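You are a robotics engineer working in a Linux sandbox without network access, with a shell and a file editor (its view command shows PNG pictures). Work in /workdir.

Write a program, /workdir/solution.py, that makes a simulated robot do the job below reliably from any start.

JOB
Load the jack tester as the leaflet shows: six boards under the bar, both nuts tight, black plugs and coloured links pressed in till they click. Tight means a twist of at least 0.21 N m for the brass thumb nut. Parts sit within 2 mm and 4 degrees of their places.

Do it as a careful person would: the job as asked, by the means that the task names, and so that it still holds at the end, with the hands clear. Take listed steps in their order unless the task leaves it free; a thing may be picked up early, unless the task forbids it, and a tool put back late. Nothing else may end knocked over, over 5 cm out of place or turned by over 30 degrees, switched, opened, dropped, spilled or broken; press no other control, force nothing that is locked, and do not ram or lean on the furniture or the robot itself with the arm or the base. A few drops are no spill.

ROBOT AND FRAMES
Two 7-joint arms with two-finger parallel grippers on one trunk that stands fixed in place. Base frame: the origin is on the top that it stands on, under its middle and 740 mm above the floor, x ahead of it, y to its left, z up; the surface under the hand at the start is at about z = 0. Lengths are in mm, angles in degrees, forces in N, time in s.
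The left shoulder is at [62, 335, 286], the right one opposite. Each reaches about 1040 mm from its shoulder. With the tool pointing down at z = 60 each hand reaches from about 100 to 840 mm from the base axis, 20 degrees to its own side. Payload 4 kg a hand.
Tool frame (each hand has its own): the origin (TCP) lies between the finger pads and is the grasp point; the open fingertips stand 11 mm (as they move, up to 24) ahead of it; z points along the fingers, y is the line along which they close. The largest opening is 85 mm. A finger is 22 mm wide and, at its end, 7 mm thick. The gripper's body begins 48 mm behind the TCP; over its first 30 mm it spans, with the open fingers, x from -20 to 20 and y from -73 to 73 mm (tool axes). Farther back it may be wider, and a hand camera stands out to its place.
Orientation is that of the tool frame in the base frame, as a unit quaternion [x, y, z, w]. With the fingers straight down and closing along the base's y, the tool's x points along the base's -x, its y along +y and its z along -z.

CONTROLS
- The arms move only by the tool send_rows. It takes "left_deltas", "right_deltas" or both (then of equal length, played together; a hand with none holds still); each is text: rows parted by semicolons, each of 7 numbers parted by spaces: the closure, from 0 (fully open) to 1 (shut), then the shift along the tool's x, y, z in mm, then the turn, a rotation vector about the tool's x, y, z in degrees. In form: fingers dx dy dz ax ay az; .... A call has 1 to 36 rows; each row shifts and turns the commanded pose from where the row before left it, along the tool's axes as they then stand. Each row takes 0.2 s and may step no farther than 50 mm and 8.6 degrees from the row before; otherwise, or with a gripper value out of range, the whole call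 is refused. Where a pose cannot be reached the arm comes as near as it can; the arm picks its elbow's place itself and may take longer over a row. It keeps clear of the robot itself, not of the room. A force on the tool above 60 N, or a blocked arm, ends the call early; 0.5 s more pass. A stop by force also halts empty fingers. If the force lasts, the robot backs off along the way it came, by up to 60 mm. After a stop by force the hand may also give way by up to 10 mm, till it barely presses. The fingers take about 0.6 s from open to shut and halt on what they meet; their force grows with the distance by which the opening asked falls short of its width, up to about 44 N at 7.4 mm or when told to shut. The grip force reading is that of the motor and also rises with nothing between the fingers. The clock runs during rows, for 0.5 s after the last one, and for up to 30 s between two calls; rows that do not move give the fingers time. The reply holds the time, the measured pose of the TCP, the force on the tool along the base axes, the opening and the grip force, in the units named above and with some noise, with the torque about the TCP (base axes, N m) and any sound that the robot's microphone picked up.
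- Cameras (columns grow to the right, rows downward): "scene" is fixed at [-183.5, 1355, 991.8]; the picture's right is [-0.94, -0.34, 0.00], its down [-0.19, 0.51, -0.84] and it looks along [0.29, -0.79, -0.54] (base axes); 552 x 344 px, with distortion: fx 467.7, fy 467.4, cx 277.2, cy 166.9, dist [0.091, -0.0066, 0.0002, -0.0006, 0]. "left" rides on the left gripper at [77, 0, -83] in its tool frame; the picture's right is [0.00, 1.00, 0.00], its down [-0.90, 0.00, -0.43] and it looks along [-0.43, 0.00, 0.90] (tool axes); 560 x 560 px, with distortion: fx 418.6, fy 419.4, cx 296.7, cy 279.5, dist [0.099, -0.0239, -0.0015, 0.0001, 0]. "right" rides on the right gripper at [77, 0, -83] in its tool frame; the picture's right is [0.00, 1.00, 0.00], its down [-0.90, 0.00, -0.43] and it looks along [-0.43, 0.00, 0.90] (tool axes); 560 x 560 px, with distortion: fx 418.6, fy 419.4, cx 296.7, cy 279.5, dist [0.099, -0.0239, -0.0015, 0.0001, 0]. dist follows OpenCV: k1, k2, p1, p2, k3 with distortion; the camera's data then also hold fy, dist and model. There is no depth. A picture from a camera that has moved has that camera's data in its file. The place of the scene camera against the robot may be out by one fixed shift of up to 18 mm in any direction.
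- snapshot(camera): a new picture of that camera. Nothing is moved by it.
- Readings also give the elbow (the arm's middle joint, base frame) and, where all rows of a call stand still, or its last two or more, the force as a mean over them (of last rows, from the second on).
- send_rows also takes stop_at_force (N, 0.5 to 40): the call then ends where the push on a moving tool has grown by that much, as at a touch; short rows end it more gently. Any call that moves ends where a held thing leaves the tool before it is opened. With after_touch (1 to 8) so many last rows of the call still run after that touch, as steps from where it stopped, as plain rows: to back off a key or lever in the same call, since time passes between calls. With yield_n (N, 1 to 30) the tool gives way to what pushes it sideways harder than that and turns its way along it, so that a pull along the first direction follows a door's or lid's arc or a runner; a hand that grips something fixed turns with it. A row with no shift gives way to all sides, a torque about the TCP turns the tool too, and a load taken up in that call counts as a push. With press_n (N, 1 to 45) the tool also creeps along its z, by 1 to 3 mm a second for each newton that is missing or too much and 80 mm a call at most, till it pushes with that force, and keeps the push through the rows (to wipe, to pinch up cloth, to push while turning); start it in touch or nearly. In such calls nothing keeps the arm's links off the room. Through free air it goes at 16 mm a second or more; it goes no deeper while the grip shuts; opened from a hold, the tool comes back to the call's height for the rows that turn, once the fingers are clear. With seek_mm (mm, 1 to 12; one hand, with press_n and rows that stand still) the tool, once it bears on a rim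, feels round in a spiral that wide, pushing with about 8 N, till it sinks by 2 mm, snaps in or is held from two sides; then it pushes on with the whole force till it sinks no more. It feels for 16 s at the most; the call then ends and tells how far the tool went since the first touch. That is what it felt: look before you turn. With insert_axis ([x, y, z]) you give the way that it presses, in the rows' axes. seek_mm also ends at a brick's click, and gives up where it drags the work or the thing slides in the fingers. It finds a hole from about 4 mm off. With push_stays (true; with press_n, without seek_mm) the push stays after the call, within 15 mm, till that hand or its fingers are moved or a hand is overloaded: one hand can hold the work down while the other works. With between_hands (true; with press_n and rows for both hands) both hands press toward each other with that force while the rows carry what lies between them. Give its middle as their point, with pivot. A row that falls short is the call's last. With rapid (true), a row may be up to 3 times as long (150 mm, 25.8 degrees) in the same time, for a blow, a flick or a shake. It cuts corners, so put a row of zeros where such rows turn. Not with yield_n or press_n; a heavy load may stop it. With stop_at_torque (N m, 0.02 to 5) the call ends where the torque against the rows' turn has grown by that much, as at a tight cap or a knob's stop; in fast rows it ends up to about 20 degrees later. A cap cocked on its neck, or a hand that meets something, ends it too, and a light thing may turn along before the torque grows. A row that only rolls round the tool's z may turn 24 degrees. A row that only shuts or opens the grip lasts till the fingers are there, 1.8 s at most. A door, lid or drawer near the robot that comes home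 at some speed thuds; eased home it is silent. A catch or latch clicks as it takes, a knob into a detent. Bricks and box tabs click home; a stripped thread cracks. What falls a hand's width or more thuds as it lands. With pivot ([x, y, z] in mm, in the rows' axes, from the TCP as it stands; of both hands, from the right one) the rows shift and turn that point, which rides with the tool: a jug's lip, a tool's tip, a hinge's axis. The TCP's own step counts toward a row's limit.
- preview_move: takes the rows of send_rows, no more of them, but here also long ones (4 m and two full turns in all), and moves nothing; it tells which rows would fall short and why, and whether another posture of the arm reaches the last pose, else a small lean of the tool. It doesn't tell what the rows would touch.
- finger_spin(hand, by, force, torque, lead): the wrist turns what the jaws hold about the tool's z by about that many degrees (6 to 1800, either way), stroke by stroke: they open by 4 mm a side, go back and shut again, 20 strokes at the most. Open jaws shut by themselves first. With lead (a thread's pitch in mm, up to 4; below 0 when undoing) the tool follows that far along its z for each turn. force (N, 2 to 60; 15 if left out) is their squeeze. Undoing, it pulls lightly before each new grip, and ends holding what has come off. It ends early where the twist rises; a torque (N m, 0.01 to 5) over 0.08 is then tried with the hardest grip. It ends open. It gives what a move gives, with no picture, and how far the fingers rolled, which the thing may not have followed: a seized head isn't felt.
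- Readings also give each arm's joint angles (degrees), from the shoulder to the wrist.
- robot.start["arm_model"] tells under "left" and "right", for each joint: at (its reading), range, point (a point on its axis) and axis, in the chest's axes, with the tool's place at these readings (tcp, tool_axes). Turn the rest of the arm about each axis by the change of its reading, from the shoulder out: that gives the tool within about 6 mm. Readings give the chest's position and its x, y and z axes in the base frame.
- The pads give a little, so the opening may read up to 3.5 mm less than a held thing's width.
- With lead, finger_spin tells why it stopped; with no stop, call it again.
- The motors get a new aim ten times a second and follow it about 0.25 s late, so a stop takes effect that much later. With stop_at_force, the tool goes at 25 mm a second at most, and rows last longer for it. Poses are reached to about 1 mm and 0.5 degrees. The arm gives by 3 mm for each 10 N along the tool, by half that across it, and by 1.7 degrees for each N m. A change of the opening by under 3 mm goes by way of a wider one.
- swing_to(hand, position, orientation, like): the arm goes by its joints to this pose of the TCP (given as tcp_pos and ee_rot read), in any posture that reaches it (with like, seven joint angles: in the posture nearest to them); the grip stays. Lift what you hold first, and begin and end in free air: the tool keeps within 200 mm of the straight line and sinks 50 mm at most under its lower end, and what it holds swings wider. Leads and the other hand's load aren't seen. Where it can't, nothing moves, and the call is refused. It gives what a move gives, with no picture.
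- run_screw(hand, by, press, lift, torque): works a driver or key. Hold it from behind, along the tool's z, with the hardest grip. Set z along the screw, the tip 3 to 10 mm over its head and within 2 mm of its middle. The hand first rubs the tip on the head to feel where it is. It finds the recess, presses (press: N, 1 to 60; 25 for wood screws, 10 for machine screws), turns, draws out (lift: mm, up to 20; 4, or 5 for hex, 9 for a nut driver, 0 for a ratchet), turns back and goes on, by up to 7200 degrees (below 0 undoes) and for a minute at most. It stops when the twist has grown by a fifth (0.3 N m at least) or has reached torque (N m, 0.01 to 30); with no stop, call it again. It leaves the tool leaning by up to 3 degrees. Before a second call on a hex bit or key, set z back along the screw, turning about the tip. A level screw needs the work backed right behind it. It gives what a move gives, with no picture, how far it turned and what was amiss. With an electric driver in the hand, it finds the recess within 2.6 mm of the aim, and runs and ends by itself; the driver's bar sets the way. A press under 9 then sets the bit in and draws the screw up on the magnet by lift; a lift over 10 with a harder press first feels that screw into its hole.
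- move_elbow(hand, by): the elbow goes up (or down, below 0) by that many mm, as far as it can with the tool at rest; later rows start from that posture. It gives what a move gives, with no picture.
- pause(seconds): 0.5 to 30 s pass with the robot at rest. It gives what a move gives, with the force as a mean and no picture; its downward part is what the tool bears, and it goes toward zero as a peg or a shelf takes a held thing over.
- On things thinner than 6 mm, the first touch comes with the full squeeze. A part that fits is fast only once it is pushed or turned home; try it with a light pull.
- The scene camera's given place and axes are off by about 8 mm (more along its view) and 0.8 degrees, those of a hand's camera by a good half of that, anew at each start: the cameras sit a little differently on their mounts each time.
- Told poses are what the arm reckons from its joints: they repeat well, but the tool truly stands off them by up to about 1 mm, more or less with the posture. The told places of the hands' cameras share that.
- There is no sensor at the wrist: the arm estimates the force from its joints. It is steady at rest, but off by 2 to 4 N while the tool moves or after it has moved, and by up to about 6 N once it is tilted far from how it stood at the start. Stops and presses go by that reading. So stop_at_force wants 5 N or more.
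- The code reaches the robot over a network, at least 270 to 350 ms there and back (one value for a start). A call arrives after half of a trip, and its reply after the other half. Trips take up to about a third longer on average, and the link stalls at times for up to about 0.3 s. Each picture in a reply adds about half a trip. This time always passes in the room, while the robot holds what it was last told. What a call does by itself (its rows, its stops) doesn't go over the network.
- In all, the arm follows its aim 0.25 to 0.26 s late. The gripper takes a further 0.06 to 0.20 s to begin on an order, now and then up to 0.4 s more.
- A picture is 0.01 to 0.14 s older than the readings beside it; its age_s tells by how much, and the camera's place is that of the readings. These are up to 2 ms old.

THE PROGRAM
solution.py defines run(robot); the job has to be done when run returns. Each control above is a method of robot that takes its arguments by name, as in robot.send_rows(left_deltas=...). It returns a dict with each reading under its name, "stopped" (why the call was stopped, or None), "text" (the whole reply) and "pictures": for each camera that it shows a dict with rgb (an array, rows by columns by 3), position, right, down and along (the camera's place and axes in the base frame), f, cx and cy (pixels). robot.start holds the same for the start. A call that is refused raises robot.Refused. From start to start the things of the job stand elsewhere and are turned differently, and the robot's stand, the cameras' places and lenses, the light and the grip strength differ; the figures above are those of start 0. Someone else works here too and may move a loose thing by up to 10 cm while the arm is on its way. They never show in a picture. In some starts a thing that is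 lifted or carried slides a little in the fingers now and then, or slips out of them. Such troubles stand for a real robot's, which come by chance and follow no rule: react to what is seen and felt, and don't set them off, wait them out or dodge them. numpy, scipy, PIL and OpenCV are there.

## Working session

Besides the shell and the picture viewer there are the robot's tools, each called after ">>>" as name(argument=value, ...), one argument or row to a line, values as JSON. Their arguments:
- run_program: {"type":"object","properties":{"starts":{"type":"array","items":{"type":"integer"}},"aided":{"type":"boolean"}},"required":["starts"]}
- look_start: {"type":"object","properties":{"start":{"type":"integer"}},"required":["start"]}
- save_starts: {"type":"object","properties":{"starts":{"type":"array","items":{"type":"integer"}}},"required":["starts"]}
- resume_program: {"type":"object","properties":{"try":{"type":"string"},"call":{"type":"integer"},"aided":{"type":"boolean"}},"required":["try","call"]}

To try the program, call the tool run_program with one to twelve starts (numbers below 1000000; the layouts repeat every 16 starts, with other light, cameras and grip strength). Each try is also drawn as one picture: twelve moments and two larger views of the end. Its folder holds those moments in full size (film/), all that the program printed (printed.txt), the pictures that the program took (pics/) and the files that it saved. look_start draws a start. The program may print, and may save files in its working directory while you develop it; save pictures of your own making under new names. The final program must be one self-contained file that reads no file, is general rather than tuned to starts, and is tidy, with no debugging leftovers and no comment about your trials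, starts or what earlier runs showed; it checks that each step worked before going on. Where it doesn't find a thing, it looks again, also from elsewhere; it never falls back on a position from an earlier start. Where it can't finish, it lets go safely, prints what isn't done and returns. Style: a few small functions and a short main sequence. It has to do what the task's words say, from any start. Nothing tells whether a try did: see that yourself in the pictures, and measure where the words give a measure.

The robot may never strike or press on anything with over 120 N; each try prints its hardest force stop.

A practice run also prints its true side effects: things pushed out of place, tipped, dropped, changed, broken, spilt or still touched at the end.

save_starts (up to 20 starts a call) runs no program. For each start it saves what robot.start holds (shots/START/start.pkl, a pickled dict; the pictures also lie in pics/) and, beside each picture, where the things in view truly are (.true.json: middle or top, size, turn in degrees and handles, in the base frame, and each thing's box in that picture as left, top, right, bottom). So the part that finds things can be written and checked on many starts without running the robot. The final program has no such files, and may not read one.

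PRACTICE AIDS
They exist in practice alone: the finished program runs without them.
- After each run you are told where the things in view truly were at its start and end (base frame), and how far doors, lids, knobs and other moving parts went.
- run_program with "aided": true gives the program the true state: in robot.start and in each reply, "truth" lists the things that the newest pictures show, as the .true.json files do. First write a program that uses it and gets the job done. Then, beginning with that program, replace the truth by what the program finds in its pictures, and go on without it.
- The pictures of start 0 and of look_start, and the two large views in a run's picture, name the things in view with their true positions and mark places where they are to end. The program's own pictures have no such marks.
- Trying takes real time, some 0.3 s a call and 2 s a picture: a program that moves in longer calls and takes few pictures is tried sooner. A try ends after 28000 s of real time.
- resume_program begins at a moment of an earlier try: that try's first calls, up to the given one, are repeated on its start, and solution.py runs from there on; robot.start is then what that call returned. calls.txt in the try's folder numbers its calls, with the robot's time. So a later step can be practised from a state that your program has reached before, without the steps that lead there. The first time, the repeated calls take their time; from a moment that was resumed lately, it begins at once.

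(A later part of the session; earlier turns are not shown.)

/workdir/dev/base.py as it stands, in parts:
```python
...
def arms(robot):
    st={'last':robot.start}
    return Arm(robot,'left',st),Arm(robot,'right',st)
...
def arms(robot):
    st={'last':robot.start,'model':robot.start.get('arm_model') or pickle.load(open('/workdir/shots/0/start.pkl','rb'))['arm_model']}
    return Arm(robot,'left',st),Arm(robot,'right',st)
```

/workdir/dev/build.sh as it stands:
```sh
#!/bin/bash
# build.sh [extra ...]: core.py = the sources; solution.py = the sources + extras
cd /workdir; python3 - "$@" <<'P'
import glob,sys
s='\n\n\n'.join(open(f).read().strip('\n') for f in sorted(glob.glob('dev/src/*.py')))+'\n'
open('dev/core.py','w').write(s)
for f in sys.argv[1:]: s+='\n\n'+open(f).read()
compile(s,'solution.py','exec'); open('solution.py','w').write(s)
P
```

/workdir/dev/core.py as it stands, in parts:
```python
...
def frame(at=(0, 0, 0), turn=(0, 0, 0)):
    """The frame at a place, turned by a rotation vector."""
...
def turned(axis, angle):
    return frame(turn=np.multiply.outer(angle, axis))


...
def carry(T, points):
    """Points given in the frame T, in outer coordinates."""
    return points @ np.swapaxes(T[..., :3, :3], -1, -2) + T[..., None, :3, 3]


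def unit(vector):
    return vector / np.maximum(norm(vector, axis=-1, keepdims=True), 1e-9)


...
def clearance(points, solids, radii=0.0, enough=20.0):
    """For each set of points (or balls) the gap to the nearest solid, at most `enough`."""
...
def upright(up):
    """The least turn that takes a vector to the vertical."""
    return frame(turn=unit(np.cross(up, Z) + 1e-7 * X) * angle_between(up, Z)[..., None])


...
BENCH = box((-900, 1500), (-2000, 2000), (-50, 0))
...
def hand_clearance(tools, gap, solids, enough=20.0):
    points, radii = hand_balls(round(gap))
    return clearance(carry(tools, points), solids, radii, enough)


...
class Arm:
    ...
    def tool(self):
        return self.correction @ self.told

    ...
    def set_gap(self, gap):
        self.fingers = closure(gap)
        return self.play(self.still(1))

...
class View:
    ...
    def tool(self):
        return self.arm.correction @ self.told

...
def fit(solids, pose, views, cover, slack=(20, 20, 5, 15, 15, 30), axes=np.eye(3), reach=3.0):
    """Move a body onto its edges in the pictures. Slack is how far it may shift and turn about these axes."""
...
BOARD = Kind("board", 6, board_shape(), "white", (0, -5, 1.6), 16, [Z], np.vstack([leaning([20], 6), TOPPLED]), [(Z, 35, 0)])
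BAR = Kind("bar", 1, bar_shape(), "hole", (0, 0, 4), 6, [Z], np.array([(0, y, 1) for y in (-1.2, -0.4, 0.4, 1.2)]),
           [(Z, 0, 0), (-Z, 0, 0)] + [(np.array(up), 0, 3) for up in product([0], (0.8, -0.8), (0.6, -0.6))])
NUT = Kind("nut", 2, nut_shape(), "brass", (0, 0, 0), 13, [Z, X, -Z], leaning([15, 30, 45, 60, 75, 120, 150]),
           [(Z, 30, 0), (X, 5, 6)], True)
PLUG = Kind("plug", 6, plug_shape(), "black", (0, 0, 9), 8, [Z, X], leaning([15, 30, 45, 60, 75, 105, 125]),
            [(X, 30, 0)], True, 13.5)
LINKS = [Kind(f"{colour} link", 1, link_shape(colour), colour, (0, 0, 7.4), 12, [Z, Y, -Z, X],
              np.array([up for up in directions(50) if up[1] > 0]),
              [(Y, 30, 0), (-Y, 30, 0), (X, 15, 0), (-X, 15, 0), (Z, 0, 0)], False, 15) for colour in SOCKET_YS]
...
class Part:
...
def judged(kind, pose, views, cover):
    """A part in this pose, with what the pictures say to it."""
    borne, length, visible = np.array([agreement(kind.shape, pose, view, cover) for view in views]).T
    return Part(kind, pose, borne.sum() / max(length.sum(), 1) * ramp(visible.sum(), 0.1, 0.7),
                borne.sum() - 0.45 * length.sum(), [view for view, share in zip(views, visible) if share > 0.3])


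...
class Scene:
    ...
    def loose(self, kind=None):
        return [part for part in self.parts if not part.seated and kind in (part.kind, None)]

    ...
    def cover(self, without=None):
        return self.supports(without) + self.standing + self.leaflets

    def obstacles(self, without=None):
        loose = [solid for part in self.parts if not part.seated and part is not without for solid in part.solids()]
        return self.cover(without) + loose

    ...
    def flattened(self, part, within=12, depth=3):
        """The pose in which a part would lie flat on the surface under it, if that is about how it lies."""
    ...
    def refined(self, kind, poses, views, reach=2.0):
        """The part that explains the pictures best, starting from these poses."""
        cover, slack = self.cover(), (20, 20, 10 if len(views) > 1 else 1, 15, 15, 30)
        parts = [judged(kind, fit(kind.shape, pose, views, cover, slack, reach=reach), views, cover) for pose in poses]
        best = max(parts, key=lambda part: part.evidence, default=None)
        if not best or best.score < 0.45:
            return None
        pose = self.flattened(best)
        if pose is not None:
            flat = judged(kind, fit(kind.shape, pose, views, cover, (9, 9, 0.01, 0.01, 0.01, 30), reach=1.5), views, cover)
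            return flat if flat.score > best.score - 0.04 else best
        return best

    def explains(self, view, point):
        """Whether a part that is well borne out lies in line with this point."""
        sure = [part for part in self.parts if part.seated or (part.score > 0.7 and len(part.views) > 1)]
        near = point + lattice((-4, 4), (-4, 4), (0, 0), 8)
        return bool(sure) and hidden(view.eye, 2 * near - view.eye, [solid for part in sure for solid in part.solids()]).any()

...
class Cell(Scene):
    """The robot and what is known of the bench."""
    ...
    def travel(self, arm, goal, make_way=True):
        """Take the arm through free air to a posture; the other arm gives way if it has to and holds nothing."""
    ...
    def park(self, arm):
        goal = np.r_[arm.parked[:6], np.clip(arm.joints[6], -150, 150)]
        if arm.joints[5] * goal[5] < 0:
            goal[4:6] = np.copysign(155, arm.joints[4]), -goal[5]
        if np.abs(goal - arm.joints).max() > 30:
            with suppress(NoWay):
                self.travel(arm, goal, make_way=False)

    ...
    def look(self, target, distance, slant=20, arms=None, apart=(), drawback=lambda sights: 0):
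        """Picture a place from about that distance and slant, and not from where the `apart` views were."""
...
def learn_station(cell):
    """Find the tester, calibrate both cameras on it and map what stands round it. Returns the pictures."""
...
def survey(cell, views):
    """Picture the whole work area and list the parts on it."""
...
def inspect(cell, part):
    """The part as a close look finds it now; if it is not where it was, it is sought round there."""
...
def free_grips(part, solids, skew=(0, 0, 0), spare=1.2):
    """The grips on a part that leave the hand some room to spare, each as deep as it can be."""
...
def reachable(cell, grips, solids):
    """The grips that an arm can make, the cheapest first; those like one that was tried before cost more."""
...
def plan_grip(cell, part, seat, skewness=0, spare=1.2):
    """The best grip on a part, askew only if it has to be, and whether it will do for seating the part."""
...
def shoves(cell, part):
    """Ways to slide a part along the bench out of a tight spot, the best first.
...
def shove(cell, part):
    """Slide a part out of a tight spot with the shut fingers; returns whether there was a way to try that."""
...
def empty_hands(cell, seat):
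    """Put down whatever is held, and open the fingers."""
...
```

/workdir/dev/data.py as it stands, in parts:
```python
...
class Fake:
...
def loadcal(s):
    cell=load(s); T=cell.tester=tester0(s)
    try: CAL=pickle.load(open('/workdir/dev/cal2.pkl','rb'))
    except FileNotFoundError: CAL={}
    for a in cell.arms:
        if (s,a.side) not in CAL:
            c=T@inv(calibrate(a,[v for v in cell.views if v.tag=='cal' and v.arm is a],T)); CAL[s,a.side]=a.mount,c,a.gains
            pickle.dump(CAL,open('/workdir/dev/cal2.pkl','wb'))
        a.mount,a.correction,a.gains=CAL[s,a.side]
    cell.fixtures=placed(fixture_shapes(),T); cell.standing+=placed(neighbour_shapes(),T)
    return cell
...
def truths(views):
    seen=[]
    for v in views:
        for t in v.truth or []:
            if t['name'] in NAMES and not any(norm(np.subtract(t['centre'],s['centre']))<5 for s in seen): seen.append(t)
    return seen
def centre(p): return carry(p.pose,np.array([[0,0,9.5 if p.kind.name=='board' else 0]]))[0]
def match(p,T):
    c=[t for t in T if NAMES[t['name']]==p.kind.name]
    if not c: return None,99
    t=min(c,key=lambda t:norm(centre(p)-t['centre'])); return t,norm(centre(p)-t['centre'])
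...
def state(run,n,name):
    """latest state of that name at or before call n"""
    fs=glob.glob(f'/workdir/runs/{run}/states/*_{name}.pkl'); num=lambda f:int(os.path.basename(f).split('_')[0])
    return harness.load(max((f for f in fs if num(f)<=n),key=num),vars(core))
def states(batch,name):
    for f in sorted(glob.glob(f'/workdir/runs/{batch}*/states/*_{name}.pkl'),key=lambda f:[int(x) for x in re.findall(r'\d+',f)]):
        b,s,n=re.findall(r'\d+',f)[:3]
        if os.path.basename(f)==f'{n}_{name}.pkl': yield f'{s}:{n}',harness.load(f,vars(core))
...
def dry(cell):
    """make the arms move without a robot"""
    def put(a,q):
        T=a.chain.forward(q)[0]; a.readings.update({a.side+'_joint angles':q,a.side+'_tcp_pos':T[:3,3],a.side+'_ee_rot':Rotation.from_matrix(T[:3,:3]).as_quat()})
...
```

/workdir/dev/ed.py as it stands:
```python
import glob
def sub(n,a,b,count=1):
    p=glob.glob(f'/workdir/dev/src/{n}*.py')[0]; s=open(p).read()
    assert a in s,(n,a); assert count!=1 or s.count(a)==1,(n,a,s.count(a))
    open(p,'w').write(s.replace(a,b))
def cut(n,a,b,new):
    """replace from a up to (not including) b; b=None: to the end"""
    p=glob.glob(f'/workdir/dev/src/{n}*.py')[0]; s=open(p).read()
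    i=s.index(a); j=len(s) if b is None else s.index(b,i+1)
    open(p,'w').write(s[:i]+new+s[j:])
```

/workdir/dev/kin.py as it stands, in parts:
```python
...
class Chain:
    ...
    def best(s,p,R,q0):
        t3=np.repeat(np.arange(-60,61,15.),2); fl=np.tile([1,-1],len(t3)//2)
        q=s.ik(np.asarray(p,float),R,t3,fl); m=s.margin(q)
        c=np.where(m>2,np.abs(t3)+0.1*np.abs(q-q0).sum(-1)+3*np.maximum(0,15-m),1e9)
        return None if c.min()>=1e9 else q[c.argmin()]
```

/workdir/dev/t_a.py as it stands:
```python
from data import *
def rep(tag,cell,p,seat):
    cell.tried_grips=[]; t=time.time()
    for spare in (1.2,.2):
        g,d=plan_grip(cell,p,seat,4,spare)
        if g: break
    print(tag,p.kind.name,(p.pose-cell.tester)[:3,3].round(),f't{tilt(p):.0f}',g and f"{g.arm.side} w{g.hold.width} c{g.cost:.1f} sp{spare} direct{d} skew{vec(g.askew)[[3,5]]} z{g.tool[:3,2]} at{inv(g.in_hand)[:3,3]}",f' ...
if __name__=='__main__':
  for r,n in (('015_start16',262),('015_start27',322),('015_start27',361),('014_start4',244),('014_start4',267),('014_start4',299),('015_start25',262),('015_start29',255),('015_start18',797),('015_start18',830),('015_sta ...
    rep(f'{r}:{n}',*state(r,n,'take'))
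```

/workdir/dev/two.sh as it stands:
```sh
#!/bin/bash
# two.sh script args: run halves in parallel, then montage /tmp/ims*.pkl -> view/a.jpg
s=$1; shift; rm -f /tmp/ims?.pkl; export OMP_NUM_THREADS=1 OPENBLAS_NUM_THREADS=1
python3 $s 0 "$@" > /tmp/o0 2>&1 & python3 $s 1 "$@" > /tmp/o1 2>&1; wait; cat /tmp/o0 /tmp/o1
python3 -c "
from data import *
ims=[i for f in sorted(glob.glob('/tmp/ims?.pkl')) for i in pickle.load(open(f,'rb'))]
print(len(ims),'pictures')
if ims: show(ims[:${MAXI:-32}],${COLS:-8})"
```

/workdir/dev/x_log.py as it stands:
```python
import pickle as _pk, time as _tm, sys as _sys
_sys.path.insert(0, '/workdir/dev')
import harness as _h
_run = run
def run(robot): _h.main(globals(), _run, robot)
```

```bash
cd /workdir/dev; cat > /tmp/t1.py <<'E'
import sys; sys.path.insert(0,'/workdir/dev')
from t_a import *
for run in ('015_start28','015_start31'):
    for tag,(cell,seats) in states(run,'do_step'):
        if seats[0].kind is PLUG:
            for p in cell.loose(PLUG): print(p.pose[:3,3].round(),end=' '); rep(tag,cell,p,seats[0])
E
python3 /tmp/t1.py | cut -c1-170; for r in 108 111; do sed -n '400,1000p' ../runs/021_start$r/calls.txt | awk '{c=substr($4,1,1); if($4=="snapshot")c="P"; if($4=="swing_to")c="w"; if($4=="send_rows")c="r"; if(NR%100==1)printf "\n%s t=%s ",$1,$2; printf "%s",c}'; echo; done
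```

```text
[ 402. -404.    7.] 28:398 plug [ 137. -249.    7.] t90 right w13 c1.0 sp1.2 directFalse skew[0. 0.] z[-0. -0. -1.] at[19.04  0.45  6.  ] 0s
[ 437. -475.    6.] 28:398 plug [ 172. -320.    6.] t90 right w13 c3.4 sp1.2 directTrue skew[0. 0.] z[ 0.06  0.5  -0.87] at[21.3  -0.88 16.65] 0s
[  91. -531.    6.] 28:398 plug [-174. -376.    6.] t90 right w13 c3.2 sp1.2 directTrue skew[0. 0.] z[ 0.17  0.47 -0.87] at[21.24  2.06 16.65] 0s
[ 143. -142.    7.] 28:398 plug [-121.   13.    7.] t90 left w13 c0.7 sp1.2 directFalse skew[0. 0.] z[-0. -0. -1.] at[18.99 -0.47  6.  ] 0s
[ 346. -343.   14.] 28:398 plug [  81. -188.   14.] t74 left w13 c7.2 sp1.2 directTrue skew[0. 0.] z[-0.34 -0.66 -0.67] at[ 14.14 -10.96  23.34] 0s
[ 443. -155.    6.] 28:398 plug [178.   0.   6.] t90 left w43 c8.0 sp1.2 directFalse skew[0. 0.] z[ 0. -0. -1.] at[17.83  3.27  0.  ] 1s
[191.  20.   6.] 31:390 plug [-125.  -75.    6.] t90 left w13 c3.2 sp1.2 directTrue skew[0. 0.] z[ 0.05  0.5  -0.87] at[21.23  1.74 16.65] 0s
[191. 140.   8.] 31:390 plug [-124.   45.    8.] t92 left w13 c3.0 sp1.2 directTrue skew[0. 0.] z[ 0.21  0.48 -0.85] at[20.62  0.77 16.39] 0s
[125.  13.   7.] 31:390 plug [-191.  -82.    7.] t90 right w13 c0.7 sp1.2 directFalse skew[0. 0.] z[ 0.  0. -1.] at[19.04  0.23  6.  ] 0s
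[ 444. -100.    6.] 31:390 plug [ 128. -195.    6.] t90 right w13 c2.4 sp1.2 directFalse skew[0. 0.] z[ 0. -0. -1.] at[19.03  1.34  6.  ] 0s
[ 122. -253.    5.] 31:390 plug [-193. -348.    5.] t93 left w43 c11.6 sp1.2 directFalse skew[ 0. 12.] z[-0.03 -0.26 -0.96] at[20.75 -3.48 -0.2 ] 7s
[ 199. -171.    6.] 31:390 plug [-116. -267.    6.] t90 left w43 c7.7 sp1.2 directFalse skew[0. 0.] z[ 0.  0. -1.] at[17.73 -0.07  0.  ] 0s

400 t=1063.2 rwPwPwrrrrrrfrrrrfrrrrrfrfrrrPPwPwPwPwPwPrwrrrrrrrrwwwwrPwwPrrrrrrrrPPrwrPwPrwrrrrrrwwrwwrPwwPrrrrrr
500 t=1458.4 rPPrwwwwwwPwPrrrrrrrrrrrrrrrrrPwPrwrrrrrrwPwPrrrrrrrrrrPPwPwwPrwwwwrrrrrrrrrrrrrwPwPrwrrrrrrrrrrwrPw
600 t=1680.5 wwwPrrrrrrrrrrPPrwPwPrwwwwwrrrrrrrrrwrrrrrPwwwwwrPrwrrrrrrrrrwwPwPrrrrrrrrrrPPrPwwwwPwPwPwPwPwPwwPwP
700 t=1894.6 wPwPwPwPwPwPwwPrwPwPwPwPwPrwPwPwwwwwwrPrwwwwwPwwwwwwrPrwwwwwPwwwwwwrPrrrrrrwwwwwwwwwrrrrrrrrrwwwPwww
800 t=2172.0 PrrrrrrrrrrPPwwwwPwPwPwPwPrwrrrrrrwPwwPrrrrrrrPPwwwrPrwwwPrwwwwwwwwwrrrrrrwrPwPrrrrrrrPPwPwwPrwrrrrr
900 t=2389.7 rrrrwrPwPrrrrrrPPwPwPwPwww

400 t=1237.6 PPwPwPwPwPwPrwrrrrrrrwwPwwPrrrrrrrrrrPPwwrwPwPrwrrrrrrrrrwwrPwwPrrrrrrrPPwwrwPwwwwwwwwPwwwPwPrwrrrrr
500 t=1493.0 rrrrrrrrrrPwPrwwwwwwwrrrrrrrrrrwwrPwwPrrrrrrrrrrPPrwwwwwPwPrrrrrrrrrrrrrPwPrwrrrrrwwPwPrrrrrrrrPPwrP
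600 t=1723.7 rwPrwwwwwwrrrrrrrrrwPwwwwwwwwPrPwrPrwwwwwwrrrrrrrwrrrrwPwPrwrrrrrrwwPwwPrrrrrrPPrrrrrrrrwwPwwwwwwPwP
700 t=1990.8 wPwPwPwPwPwPwPwPrwPrPwPwPwPwPwPwPwPwPwwPrwwwwwwwwrrrrrrrrrrwrPwwPrrrrrrwwrPwwPrrrrrrrrrwwrPwwPrrrrrr
800 t=2233.0 wwwwrrrrrwPwPrwrrrrrrrrrrwwrPwPrrrrrrrrrPPrPwPwPwPwwPrwrrrrrrrrrrwrPwwwwPrrrrrrrrrrPPwPwPrwrrrrrwPrP
900 t=2451.3 rrrrrrrrrrPPwwPwwwwwwwrPrwwwwwwrrrrrrrrrwwPwwwwPrrrrrrrrrrPPwwwPwPwPww
```

```bash
cd /workdir/dev; cat > /tmp/t1.py <<'E'
import sys; sys.path.insert(0,'/workdir/dev')
from t_a import *
cell,seats=state('015_start31',390,'do_step'); p=min(cell.loose(PLUG),key=lambda p:norm(p.middle-(122,-253,6)))
print(p.pose, cell.arms[1].chain.shoulder)
S=cell.obstacles(p); G=free_grips(p,S); print(len(G),len(reachable(cell,G,S)))
G=free_grips(p,[BENCH])
for g in G:
    if g.gap!=17: continue
    c=[hand_clearance(g.tool[None],g.gap,[s])[0] for s in S[1:]]; k=int(np.argmin(c)); s=S[1+k]
    print(g.tool[:3,2],g.tool[:3,0],round(c[k],1),s.low.round(),s.high.round(),len(reachable(cell,[g],S)))
E
python3 /tmp/t1.py | cut -c1-170; S=300 FAR=420 python3 crop.py 021_start111 110 -270 10 110 400 800 4
```

```text
[[   0.07    0.11    0.99  121.86]
 [  -0.09   -0.99    0.12 -253.19]
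 [   0.99   -0.09   -0.06    4.67]
 [   0.      0.      0.      1.  ]] [  60.1 -330.   285.9]
0 0
[-0.06 -0.01 -1.  ] [ 0.99  0.12 -0.06] -2.0 [ -11. -401.  149.] [ 131. -259.  357.] 0
[ 0.2   0.02 -0.98] [0.97 0.12 0.2 ] -23.3 [ -11. -401.  149.] [ 131. -259.  357.] 0
[ 0.2   0.02 -0.98] [-0.97 -0.12 -0.2 ] -25.9 [  12. -378.    0.] [ 108. -282.  170.] 0
[-0.06 -0.01 -1.  ] [-0.99 -0.12  0.06] -37.3 [ -11. -401.  149.] [ 131. -259.  357.] 0
13
```

View /workdir/view/a.jpg

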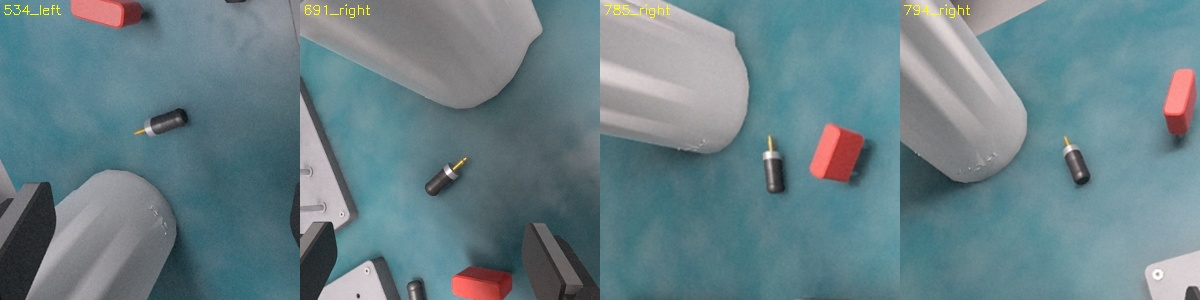

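```bash
cd /workdir/dev; python3 - <<'E'
from ed import *
cut('50','''        if pose is not None:
            flat = judged''','    def explains','''        if pose is None:
            return best
        flat = judged(kind, fit(kind.shape, pose, views, cover, (9, 9, 0.01, 0.01, 0.01, 30), reach=1.5), views, cover)
        if flat.score > best.score - 0.04:
            return flat
        nearly_flat = np.abs(carry(pose - best.pose, kind.points)[:, 2]).max() < 3.5
        return replace(best, pose=pose) if nearly_flat else best

''')
E
./build.sh; cat > t_flat.py <<'E'
from data import *
k=int(sys.argv[1]); E=[]
for i,(tag,(cell,p,seat)) in enumerate(list(states('017','take'))+list(states('015','take'))):
    if i%2!=k: continue
    t,d=match(p,truths(p.views))
    if d>15: continue
    e=centre(p)-t['centre']; E.append(e)
    pose=cell.flattened(p)
    if pose is None: continue
    dz=np.abs(carry(pose-p.pose,p.kind.points)[:,2]).max()
    if dz<0.9: continue
    q=Part(p.kind,pose); f=Part(p.kind,fit(p.kind.shape,pose,p.views,cell.cover(),(9,9,.01,.01,.01,30),reach=1.5))
    s=unit(sum(unit(v.eye-p.middle) for v in p.views)); up=(centre(q)-centre(p))[2]; g=centre(q)+up*(s/s[2]-Z)
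    print(tag,p.kind.name,f'dz{dz:.1f}',e.round(1),(centre(q)-t['centre']).round(1),'xy err free/fit/slid %.1f %.1f %.1f'%(norm(e[:2]),norm((centre(f)-t['centre'])[:2]),norm((g-t['centre'])[:2])))
E=np.array(E); print(len(E),E.std(0),np.percentile(norm(E[:,:2],axis=1),[50,90,99]))
E
./two.sh t_flat.py | cut -c1-130
```

```text
32:155 board dz5.7 [-0.5 -0.1  0.4] [-0.5 -1.6  2.4] xy err free/fit/slid 0.5 1.7 1.5
34:192 board dz1.9 [-0.3  0.9  2.2] [-0.3  0.9  0.4] xy err free/fit/slid 1.0 1.0 1.0
34:449 plug dz1.0 [ 0.3  0.5 -0. ] [ 0.3  0.5 -0.5] xy err free/fit/slid 0.6 0.5 0.6
34:650 plug dz1.6 [ 0.7 -1.  -0.8] [ 0.7 -1.   0.5] xy err free/fit/slid 1.2 1.1 1.3
35:40 board dz1.1 [ 0.2 -0.2  1.3] [ 0.2 -0.3  0.4] xy err free/fit/slid 0.3 0.4 0.5
36:162 board dz5.0 [ 0.1  0.6 -0.2] [1.3 0.1 2.4] xy err free/fit/slid 0.6 1.2 1.3
38:73 board dz1.9 [-0.3  0.6  1.7] [-0.4  0.8  0.4] xy err free/fit/slid 0.7 1.0 0.9
38:145 board dz1.5 [-0.5  0.2  1.7] [-0.5  0.3  0.4] xy err free/fit/slid 0.5 0.7 0.6
39:39 board dz1.0 [ 0.9 -0.6  1.3] [ 0.9 -0.6  0.4] xy err free/fit/slid 1.1 0.9 0.7
39:111 board dz5.1 [0.4 0.3 1.1] [ 0.6 -1.2  2.4] xy err free/fit/slid 0.5 0.4 1.2
39:252 bar dz1.0 [-0.4  0.   0.4] [-0.3  0.  -0.2] xy err free/fit/slid 0.4 0.2 0.2
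39:334 nut dz1.0 [-0.4  0.5  0.2] [-0.4  0.5 -0.5] xy err free/fit/slid 0.6 0.8 0.8
39:546 plug dz1.2 [-0.  -0.6  0.1] [-0.  -0.6 -0.7] xy err free/fit/slid 0.6 0.7 0.8
39:604 plug dz1.2 [ 0.7 -0.1 -0.4] [ 0.7 -0.1 -0.9] xy err free/fit/slid 0.7 0.7 0.8
40:128 board dz1.5 [-0.6 -0.4  1.8] [-0.7 -0.4  0.4] xy err free/fit/slid 0.7 0.5 0.3
40:209 board dz5.8 [0.5 0.5 0.7] [ 0.5 -0.8  2.4] xy err free/fit/slid 0.7 1.1 1.3
40:286 nut dz1.3 [0.2 0.4 0.6] [ 0.2  0.4 -0.5] xy err free/fit/slid 0.5 0.2 0.4
40:457 plug dz1.7 [-0.3  0.1  0.6] [-0.3  0.1 -0.6] xy err free/fit/slid 0.3 0.1 0.3
41:40 board dz1.7 [1.  0.3 1.9] [1.  0.4 0.4] xy err free/fit/slid 1.1 0.8 0.8
41:542 plug dz1.4 [ 0.1 -0.8  0.1] [ 0.1 -0.8 -0.5] xy err free/fit/slid 0.8 0.8 0.9
42:198 board dz1.1 [ 0.1 -0.1  1.3] [ 0.  -0.1  0.4] xy err free/fit/slid 0.1 0.4 0.3
43:187 board dz4.2 [0.  0.  0.5] [-0.2 -0.7 -1.6] xy err free/fit/slid 0.0 1.0 1.3
43:558 plug dz1.5 [ 0.1 -0.4  0.7] [-1.  -0.3  0. ] xy err free/fit/slid 0.4 1.2 1.3
62:293 nut dz1.6 [-0.2 -0.3 -1.9] [-0.2 -0.3 -0.5] xy err free/fit/slid 0.3 0.3 0.5
62:526 plug dz1.2 [-0.6 -0.2  0.4] [-0.6 -0.2 -0.5] xy err free/fit/slid 0.6 0.6 0.7
16:66 board dz1.0 [-0.5  0.6  1.2] [-0.5  0.5  0.4] xy err free/fit/slid 0.7 0.6 0.7
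16:260 bar dz4.4 [-0.2  0.2  0.2] [0.5 0.2 0.8] xy err free/fit/slid 0.3 0.7 0.5
17:540 plug dz1.9 [-1.2  0.5 -1.3] [-1.2  0.5  0.5] xy err free/fit/slid 1.3 1.3 1.1
17:648 plug dz1.9 [-1.6 -0.  -2.2] [-1.6 -0.  -0.5] xy err free/fit/slid 1.6 1.7 1.9
18:134 board dz1.1 [0.5 0.4 1.5] [0.5 0.4 0.4] xy err free/fit/slid 0.6 0.7 0.4
18:489 plug dz1.1 [ 0.1 -0.3  0. ] [ 0.1 -0.3 -0.5] xy err free/fit/slid 0.3 0.3 0.4
18:1017 red link dz1.0 [0.4 0.2 0.2] [ 0.4  0.2 -0.5] xy err free/fit/slid 0.4 0.4 0.3
19:39 board dz1.4 [-0.3 -0.7  1.5] [-0.3 -0.6  0.4] xy err free/fit/slid 0.7 0.9 0.7
19:149 board dz1.0 [ 0.4 -0.1  1.4] [ 0.4 -0.1  0.4] xy err free/fit/slid 0.4 0.6 0.6
19:598 plug dz1.1 [-0.6  0.7  0.1] [-0.6  0.7 -0.5] xy err free/fit/slid 0.9 1.0 1.0
21:74 board dz0.9 [0.5 0.  1.3] [0.5 0.  0.4] xy err free/fit/slid 0.5 0.5 0.5
21:380 plug dz1.0 [-0.2 -0.1 -0.2] [-0.2 -0.1 -0.5] xy err free/fit/slid 0.3 0.2 0.2
22:562 plug dz1.2 [-0.2  0.3 -0.3] [-0.2  0.3 -0.9] xy err free/fit/slid 0.4 0.6 0.5
22:611 plug dz1.2 [ 0.1  0.4 -0. ] [ 0.1  0.4 -0.7] xy err free/fit/slid 0.4 0.5 0.3
22:738 plug dz0.9 [-0.4  0.3  0.2] [-0.4  0.3 -0.6] xy err free/fit/slid 0.5 0.6 0.7
22:802 plug dz0.9 [-0.2 -0.   0.3] [-0.2 -0.  -0.5] xy err free/fit/slid 0.2 0.4 0.4
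25:178 board dz1.1 [-0.5  0.7  1.1] [-0.5  0.6  0.4] xy err free/fit/slid 0.9 0.7 0.8
25:465 plug dz1.2 [-0.5  0.  -0.1] [-0.5  0.  -0.8] xy err free/fit/slid 0.5 0.6 0.7
26:97 board dz1.2 [-0.2 -0.3  1.4] [-0.3 -0.3  0.4] xy err free/fit/slid 0.3 0.6 0.8
26:262 board dz1.7 [0.4 0.1 2. ] [0.4 0.1 0.4] xy err free/fit/slid 0.4 0.5 0.3
26:431 plug dz1.5 [ 1.2  0.4 -0.2] [0.8 0.3 1. ] xy err free/fit/slid 1.3 0.7 0.5
27:168 board dz1.0 [ 0.2 -0.2 -0.2] [ 0.3 -0.3  0.4] xy err free/fit/slid 0.3 0.4 0.7
27:381 bar dz1.2 [-0.9 -1.3 -1. ] [-0.9 -1.3 -0.2] xy err free/fit/slid 1.6 1.6 1.6
27:405 bar dz1.2 [-1.  -1.1 -1. ] [-0.9 -1.  -0.2] xy err free/fit/slid 1.4 1.5 1.4
28:490 plug dz1.5 [0.4 0.5 0.4] [ 0.4  0.5 -0.7] xy err free/fit/slid 0.6 0.4 0.6
29:514 plug dz2.0 [ 0.7  0.9 -2.2] [ 0.7  0.9 -0.5] xy err free/fit/slid 1.1 1.5 0.9
29:556 plug dz2.6 [-1.1  0.1 -2.9] [-1.1  0.1 -0.5] xy err free/fit/slid 1.1 0.8 1.5
29:838 red link dz1.7 [ 1.7 -0.2 -2.1] [ 1.8 -0.3 -0.5] xy err free/fit/slid 1.7 1.1 1.7
31:290 nut dz1.2 [ 0.1 -0.6 -1.4] [ 0.1 -0.6 -0.5] xy err free/fit/slid 0.6 0.5 0.4
31:395 plug dz1.1 [-0.  -0.  -1.2] [-0.  -0.  -0.5] xy err free/fit/slid 0.0 0.2 0.2
31:502 plug dz1.0 [-0.2  0.4 -0.5] [-0.2  0.4 -1. ] xy err free/fit/slid 0.5 0.5 0.5
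31:787 red link dz1.0 [-0.3 -0.3 -1.3] [-0.4 -0.3 -0.5] xy err free/fit/slid 0.5 0.4 0.4
291 [0.58 0.53 0.72] [0.6  1.31 1.75]
32:267 bar dz5.7 [-0.6 -0.3 -0.9] [ 0.2 -0.3  0.8] xy err free/fit/slid 0.6 0.7 0.4
32:445 nut dz2.7 [-0.6  0.4 -0.3] [-0.6  0.4 -2. ] xy err free/fit/slid 0.7 0.4 0.6
34:73 board dz1.1 [-1.  -0.2  1.3] [-1.  -0.3  0.4] xy err free/fit/slid 1.0 1.1 1.2
34:136 board dz4.4 [-0.5  0.1  1.4] [-1.7  0.   2.4] xy err free/fit/slid 0.5 1.6 1.4
34:229 board dz1.0 [-0.2 -0.1  1.1] [-0.3 -0.2  0.4] xy err free/fit/slid 0.2 0.3 0.3
34:679 plug dz2.1 [-0.3 -0.5 -1.1] [-0.3 -0.5  0.5] xy err free/fit/slid 0.6 0.5 0.6
34:752 plug dz1.7 [1.5 0.2 1. ] [ 1.5  0.2 -0.5] xy err free/fit/slid 1.5 1.4 1.2
36:72 board dz1.1 [ 0.7 -0.4  1.3] [ 0.6 -0.4  0.4] xy err free/fit/slid 0.8 0.8 0.5
36:330 nut dz1.2 [ 0.5  0.6 -1.5] [ 0.5  0.6 -0.5] xy err free/fit/slid 0.8 1.1 0.9
36:428 plug dz1.3 [ 0.2  0.2 -1.6] [ 0.2  0.2 -0.5] xy err free/fit/slid 0.3 0.7 0.5
36:479 plug dz1.0 [-0.3 -0.3 -0.1] [-0.3 -0.3 -0.9] xy err free/fit/slid 0.5 0.3 0.2
36:626 plug dz1.1 [ 0.7 -1.  -1.3] [ 0.7 -1.  -0.5] xy err free/fit/slid 1.2 1.3 1.2
38:38 board dz1.4 [-0.   0.6  1.5] [-0.   0.7  0.4] xy err free/fit/slid 0.6 1.0 1.0
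38:177 board dz0.9 [-0.5  0.7  1.3] [-0.5  0.7  0.4] xy err free/fit/slid 0.9 0.8 0.8
39:625 plug dz1.4 [ 0.2 -0.3 -0.3] [ 0.2 -0.3 -1. ] xy err free/fit/slid 0.3 0.4 0.3
39:687 plug dz1.3 [ 0.7 -0.5  0.4] [ 0.7 -0.5 -0.7] xy err free/fit/slid 0.9 1.4 1.1
40:605 plug dz1.4 [-0.1  0.4  0.3] [-0.1  0.4 -0.5] xy err free/fit/slid 0.4 0.5 0.3
40:664 plug dz1.7 [0.1 0.4 0.6] [ 0.1  0.4 -0.6] xy err free/fit/slid 0.4 0.4 0.1
40:784 yellow link dz1.5 [0.2 0.1 0.5] [ 0.3  0.3 -0.5] xy err free/fit/slid 0.2 0.7 0.4
40:845 red link dz1.0 [ 0.6 -0.   0. ] [ 0.6 -0.  -0.5] xy err free/fit/slid 0.6 0.4 0.4
41:449 plug dz1.0 [ 0.1 -1.4 -0.3] [ 0.1 -1.4 -1. ] xy err free/fit/slid 1.4 1.4 1.3
41:518 plug dz1.5 [ 0.5 -2.2  0.7] [ 0.5 -2.2 -0.5] xy err free/fit/slid 2.2 2.0 1.9
41:575 plug dz1.7 [-0.2 -1.1  0.3] [-0.2 -1.1 -1. ] xy err free/fit/slid 1.1 1.2 1.3
42:100 board dz1.0 [-0.4  0.7  1.1] [-0.4  0.7  0.4] xy err free/fit/slid 0.8 0.9 0.9
42:423 plug dz1.4 [-0.2  0.6  0. ] [-0.7  0.6  1. ] xy err free/fit/slid 0.6 0.6 0.7
43:525 plug dz6.4 [ 0.3 -0.1 -0. ] [ 0.1 -0.1  2.7] xy err free/fit/slid 0.3 0.5 1.0
43:639 plug dz1.6 [0.1 0.3 0.9] [-0.9  0.5  0. ] xy err free/fit/slid 0.3 0.7 1.1
16:36 board dz1.1 [0.3 0.4 1.4] [0.3 0.4 0.4] xy err free/fit/slid 0.5 0.5 0.5
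16:83 board dz5.3 [-0.7  0.8  0.9] [-0.8 -0.8  2.4] xy err free/fit/slid 1.1 0.8 0.9
16:226 board dz1.1 [-0.7  0.8  1.4] [-0.7  0.8  0.4] xy err free/fit/slid 1.0 0.8 0.9
17:106 board dz1.8 [-0.  -0.6  1.5] [-0.2 -0.5  0.4] xy err free/fit/slid 0.6 0.6 0.6
17:259 bar dz1.0 [ 0.1 -0.1  0.5] [ 0.  -0.1 -0.2] xy err free/fit/slid 0.1 0.3 0.2
18:149 board dz6.3 [ 0.3 -0.6 -0.4] [-0.9 -0.6  2.4] xy err free/fit/slid 0.7 1.2 1.1
18:472 plug dz1.0 [-0.6 -1.  -1.2] [-0.6 -1.  -0.5] xy err free/fit/slid 1.2 1.3 1.2
19:124 board dz1.2 [-0.3 -0.2  1.4] [-0.4 -0.2  0.4] xy err free/fit/slid 0.4 0.7 0.7
21:172 board dz5.2 [-0.1  0.3  0.3] [-0.2  1.9  1.4] xy err free/fit/slid 0.3 1.2 1.9
21:551 plug dz0.9 [ 0.6  0.6 -0.6] [ 0.6  0.6 -1. ] xy err free/fit/slid 0.8 0.8 0.9
22:175 board dz1.4 [-0.1 -0.2  1.7] [-0.  -0.2  0.4] xy err free/fit/slid 0.2 0.4 0.2
22:790 plug dz1.0 [-0.3  0.2  0.4] [-0.3  0.2 -0.5] xy err free/fit/slid 0.4 0.5 0.6
25:292 nut dz1.0 [-0.1 -0.   0.3] [-0.1 -0.  -0.5] xy err free/fit/slid 0.1 0.4 0.4
25:500 plug dz1.0 [-0.5 -0.6 -0. ] [-0.5 -0.6 -0.6] xy err free/fit/slid 0.7 0.7 0.7
25:841 plug dz1.4 [-0.3 -0.9  0. ] [-0.3 -0.9 -0.8] xy err free/fit/slid 0.9 0.7 0.9
25:975 red link dz1.6 [-0.6  0.2  1. ] [-0.6  0.2 -0.5] xy err free/fit/slid 0.7 0.5 0.7
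27:393 bar dz1.1 [-1.  -1.  -0.9] [-1.  -1.  -0.2] xy err free/fit/slid 1.4 1.5 1.4
27:401 bar dz1.0 [-0.9 -1.  -0.9] [-0.9 -1.  -0.2] xy err free/fit/slid 1.4 1.3 1.4
28:178 board dz1.0 [0.7 0.6 1.4] [0.7 0.6 0.4] xy err free/fit/slid 0.9 0.8 0.7
28:788 plug dz1.0 [-0.2  0.5 -0.1] [-0.2  0.5 -0.8] xy err free/fit/slid 0.6 0.6 0.5
29:147 board dz5.6 [1.9 0.4 0.5] [ 1.9 -1.1  1.4] xy err free/fit/slid 1.9 1.8 2.3
29:302 nut dz1.1 [-0.2 -0.2  0.8] [-0.2 -0.2 -0.2] xy err free/fit/slid 0.2 0.4 0.4
29:531 plug dz1.4 [ 0.1  0.6 -1.7] [ 0.1  0.6 -0.6] xy err free/fit/slid 0.6 0.6 0.5
29:575 plug dz1.1 [-0.8 -0.5 -0.3] [-0.8 -0.5  0.5] xy err free/fit/slid 0.9 0.8 0.9
31:482 plug dz1.2 [ 0.  -0.6 -0.1] [ 0.  -0.6 -1. ] xy err free/fit/slid 0.6 0.7 0.7
31:596 plug dz1.2 [ 0.3 -0.2 -1.4] [ 0.3 -0.2 -0.5] xy err free/fit/slid 0.3 0.4 0.3
288 [0.57 0.52 0.64] [0.61 1.19 2.01]
0 pictures
```

```bash
cd /workdir/dev; python3 - <<'E'
from ed import *
sub('50','''        nearly_flat = np.abs(carry(pose - best.pose, kind.points)[:, 2]).max() < 3.5
        return replace(best, pose=pose) if nearly_flat else best''','''        sunk = carry(pose - best.pose, kind.points)[:, 2]
        return replace(best, pose=pose) if sunk.mean() > 0.5 and np.abs(sunk).max() < 3.5 else best''')
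E
./build.sh; cat > t_mc2.py <<'E'
"""grips, looks and routes for parts near the robot's columns and mast"""
from t_a import *
import io,contextlib
k=int(sys.argv[1]); rng=np.random.default_rng(k+int(os.environ.get('SEED',0))); cell=state(('015_start19','015_start28')[k],400,'take')[0]; cell.parts=[p for p in cell.parts if p.seated]
S={s.kind:s for st in cell.steps for s in st}; put=dry(cell); N=int(sys.argv[2]); T0=time.time(); n=0
for i in range(N):
  for kind,up in ((PLUG,X),(LINKS[0],Y),(LINKS[0],Z),(NUT,Z),(BOARD,Z)):
    if time.time()-T0>520: break
    while True:
        T=turned(Z,rng.uniform(0,360))@upright(up); T[2,3]=-carry(T,kind.points)[:,2].min()
        T=frame((rng.uniform(-30,200),rng.uniform(-480,480),0))@T; pts=carry(T,kind.points)
        if 15<clearance(pts,cell.robot_body,enough=99)<60 and clearance(pts,cell.cover()[1:])>1: break
    p=Part(kind,T); cell.tried_grips=[]; cell.parts.append(p); why=[]; n+=1
    for a in cell.arms: put(a,a.parked); a.set_gap(85); a.trail=[]
    with contextlib.redirect_stdout(io.StringIO()):
        try:
            v=[cell.look(p.middle*(1,1,0)+10*Z,170,30)]; v.append(cell.look(p.middle*(1,1,0)+10*Z,170,30,apart=v))
        except Setback as e: why.append('nolook')
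        ok=False
        for spare in (1.2,.2):
            for _ in range(3):
                g,d=plan_grip(cell,p,S[kind],4,spare)
                if not g: break
                cell.tried_grips.append((g.arm,g.tool)); g.arm.set_gap(g.gap)
                try: cell.travel(g.arm,g.joints); ok=True; break
                except NoWay: pass
            if ok: break
        if not ok: why.append('noroute' if cell.tried_grips else 'nogrip')
    cell.parts.remove(p)
    if why: print(kind.name,'up' if up is Z else 'lying',T[:2,3].round(),T[:2,2],*why,flush=True)
print('of',n)
E
./two.sh t_mc2.py 14
```

```text
of 70
plug lying [111. 401.] [-0.17  0.99] nolook nogrip
board up [125. 402.] [0. 0.] nolook
plug lying [107. 401.] [-0.06  1.  ] nolook nogrip
blue link lying [ 170. -291.] [-0.38  0.92] nogrip
of 70
0 pictures
```

```bash
cd /workdir/dev; cat limit; cat > x_exp.py <<'E'
QUIET=False
def run(robot):
    cell = Cell(robot); survey(cell, learn_station(cell))
    S={s.kind:s for st in cell.steps for s in st}; rel=lambda p:(p.pose-cell.tester)[:3,3].round().astype(int).tolist()
    todo=[p for p in cell.loose() if p.kind is not BAR and shoves(cell,p)]
    for part in sorted(todo,key=lambda p:(abs(abs(rel(p)[1])-180)>12,p.kind is not PLUG))[:4]:
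        try:
            part=inspect(cell,part); a=rel(part); did=shove(cell,part); b=rel(part); part=inspect(cell,part)
            g,d=plan_grip(cell,part,S[part.kind],4)
            print(part.kind.name,a,did,b,'->',rel(part),g and f'w{g.hold.width} c{g.cost:.0f}')
        except Setback as e: print(part.kind.name,rel(part),e); empty_hands(cell,S[part.kind])
    for arm in cell.arms: cell.park(arm)
E
echo "wrap(None,'shove',lambda cell,part:desc(cell,part),lambda res,b,cell,part:f'{res} {desc(cell,part)}')" >> hooks.py
./build.sh dev/x_exp.py dev/x_log.py
```

```text
5400
```

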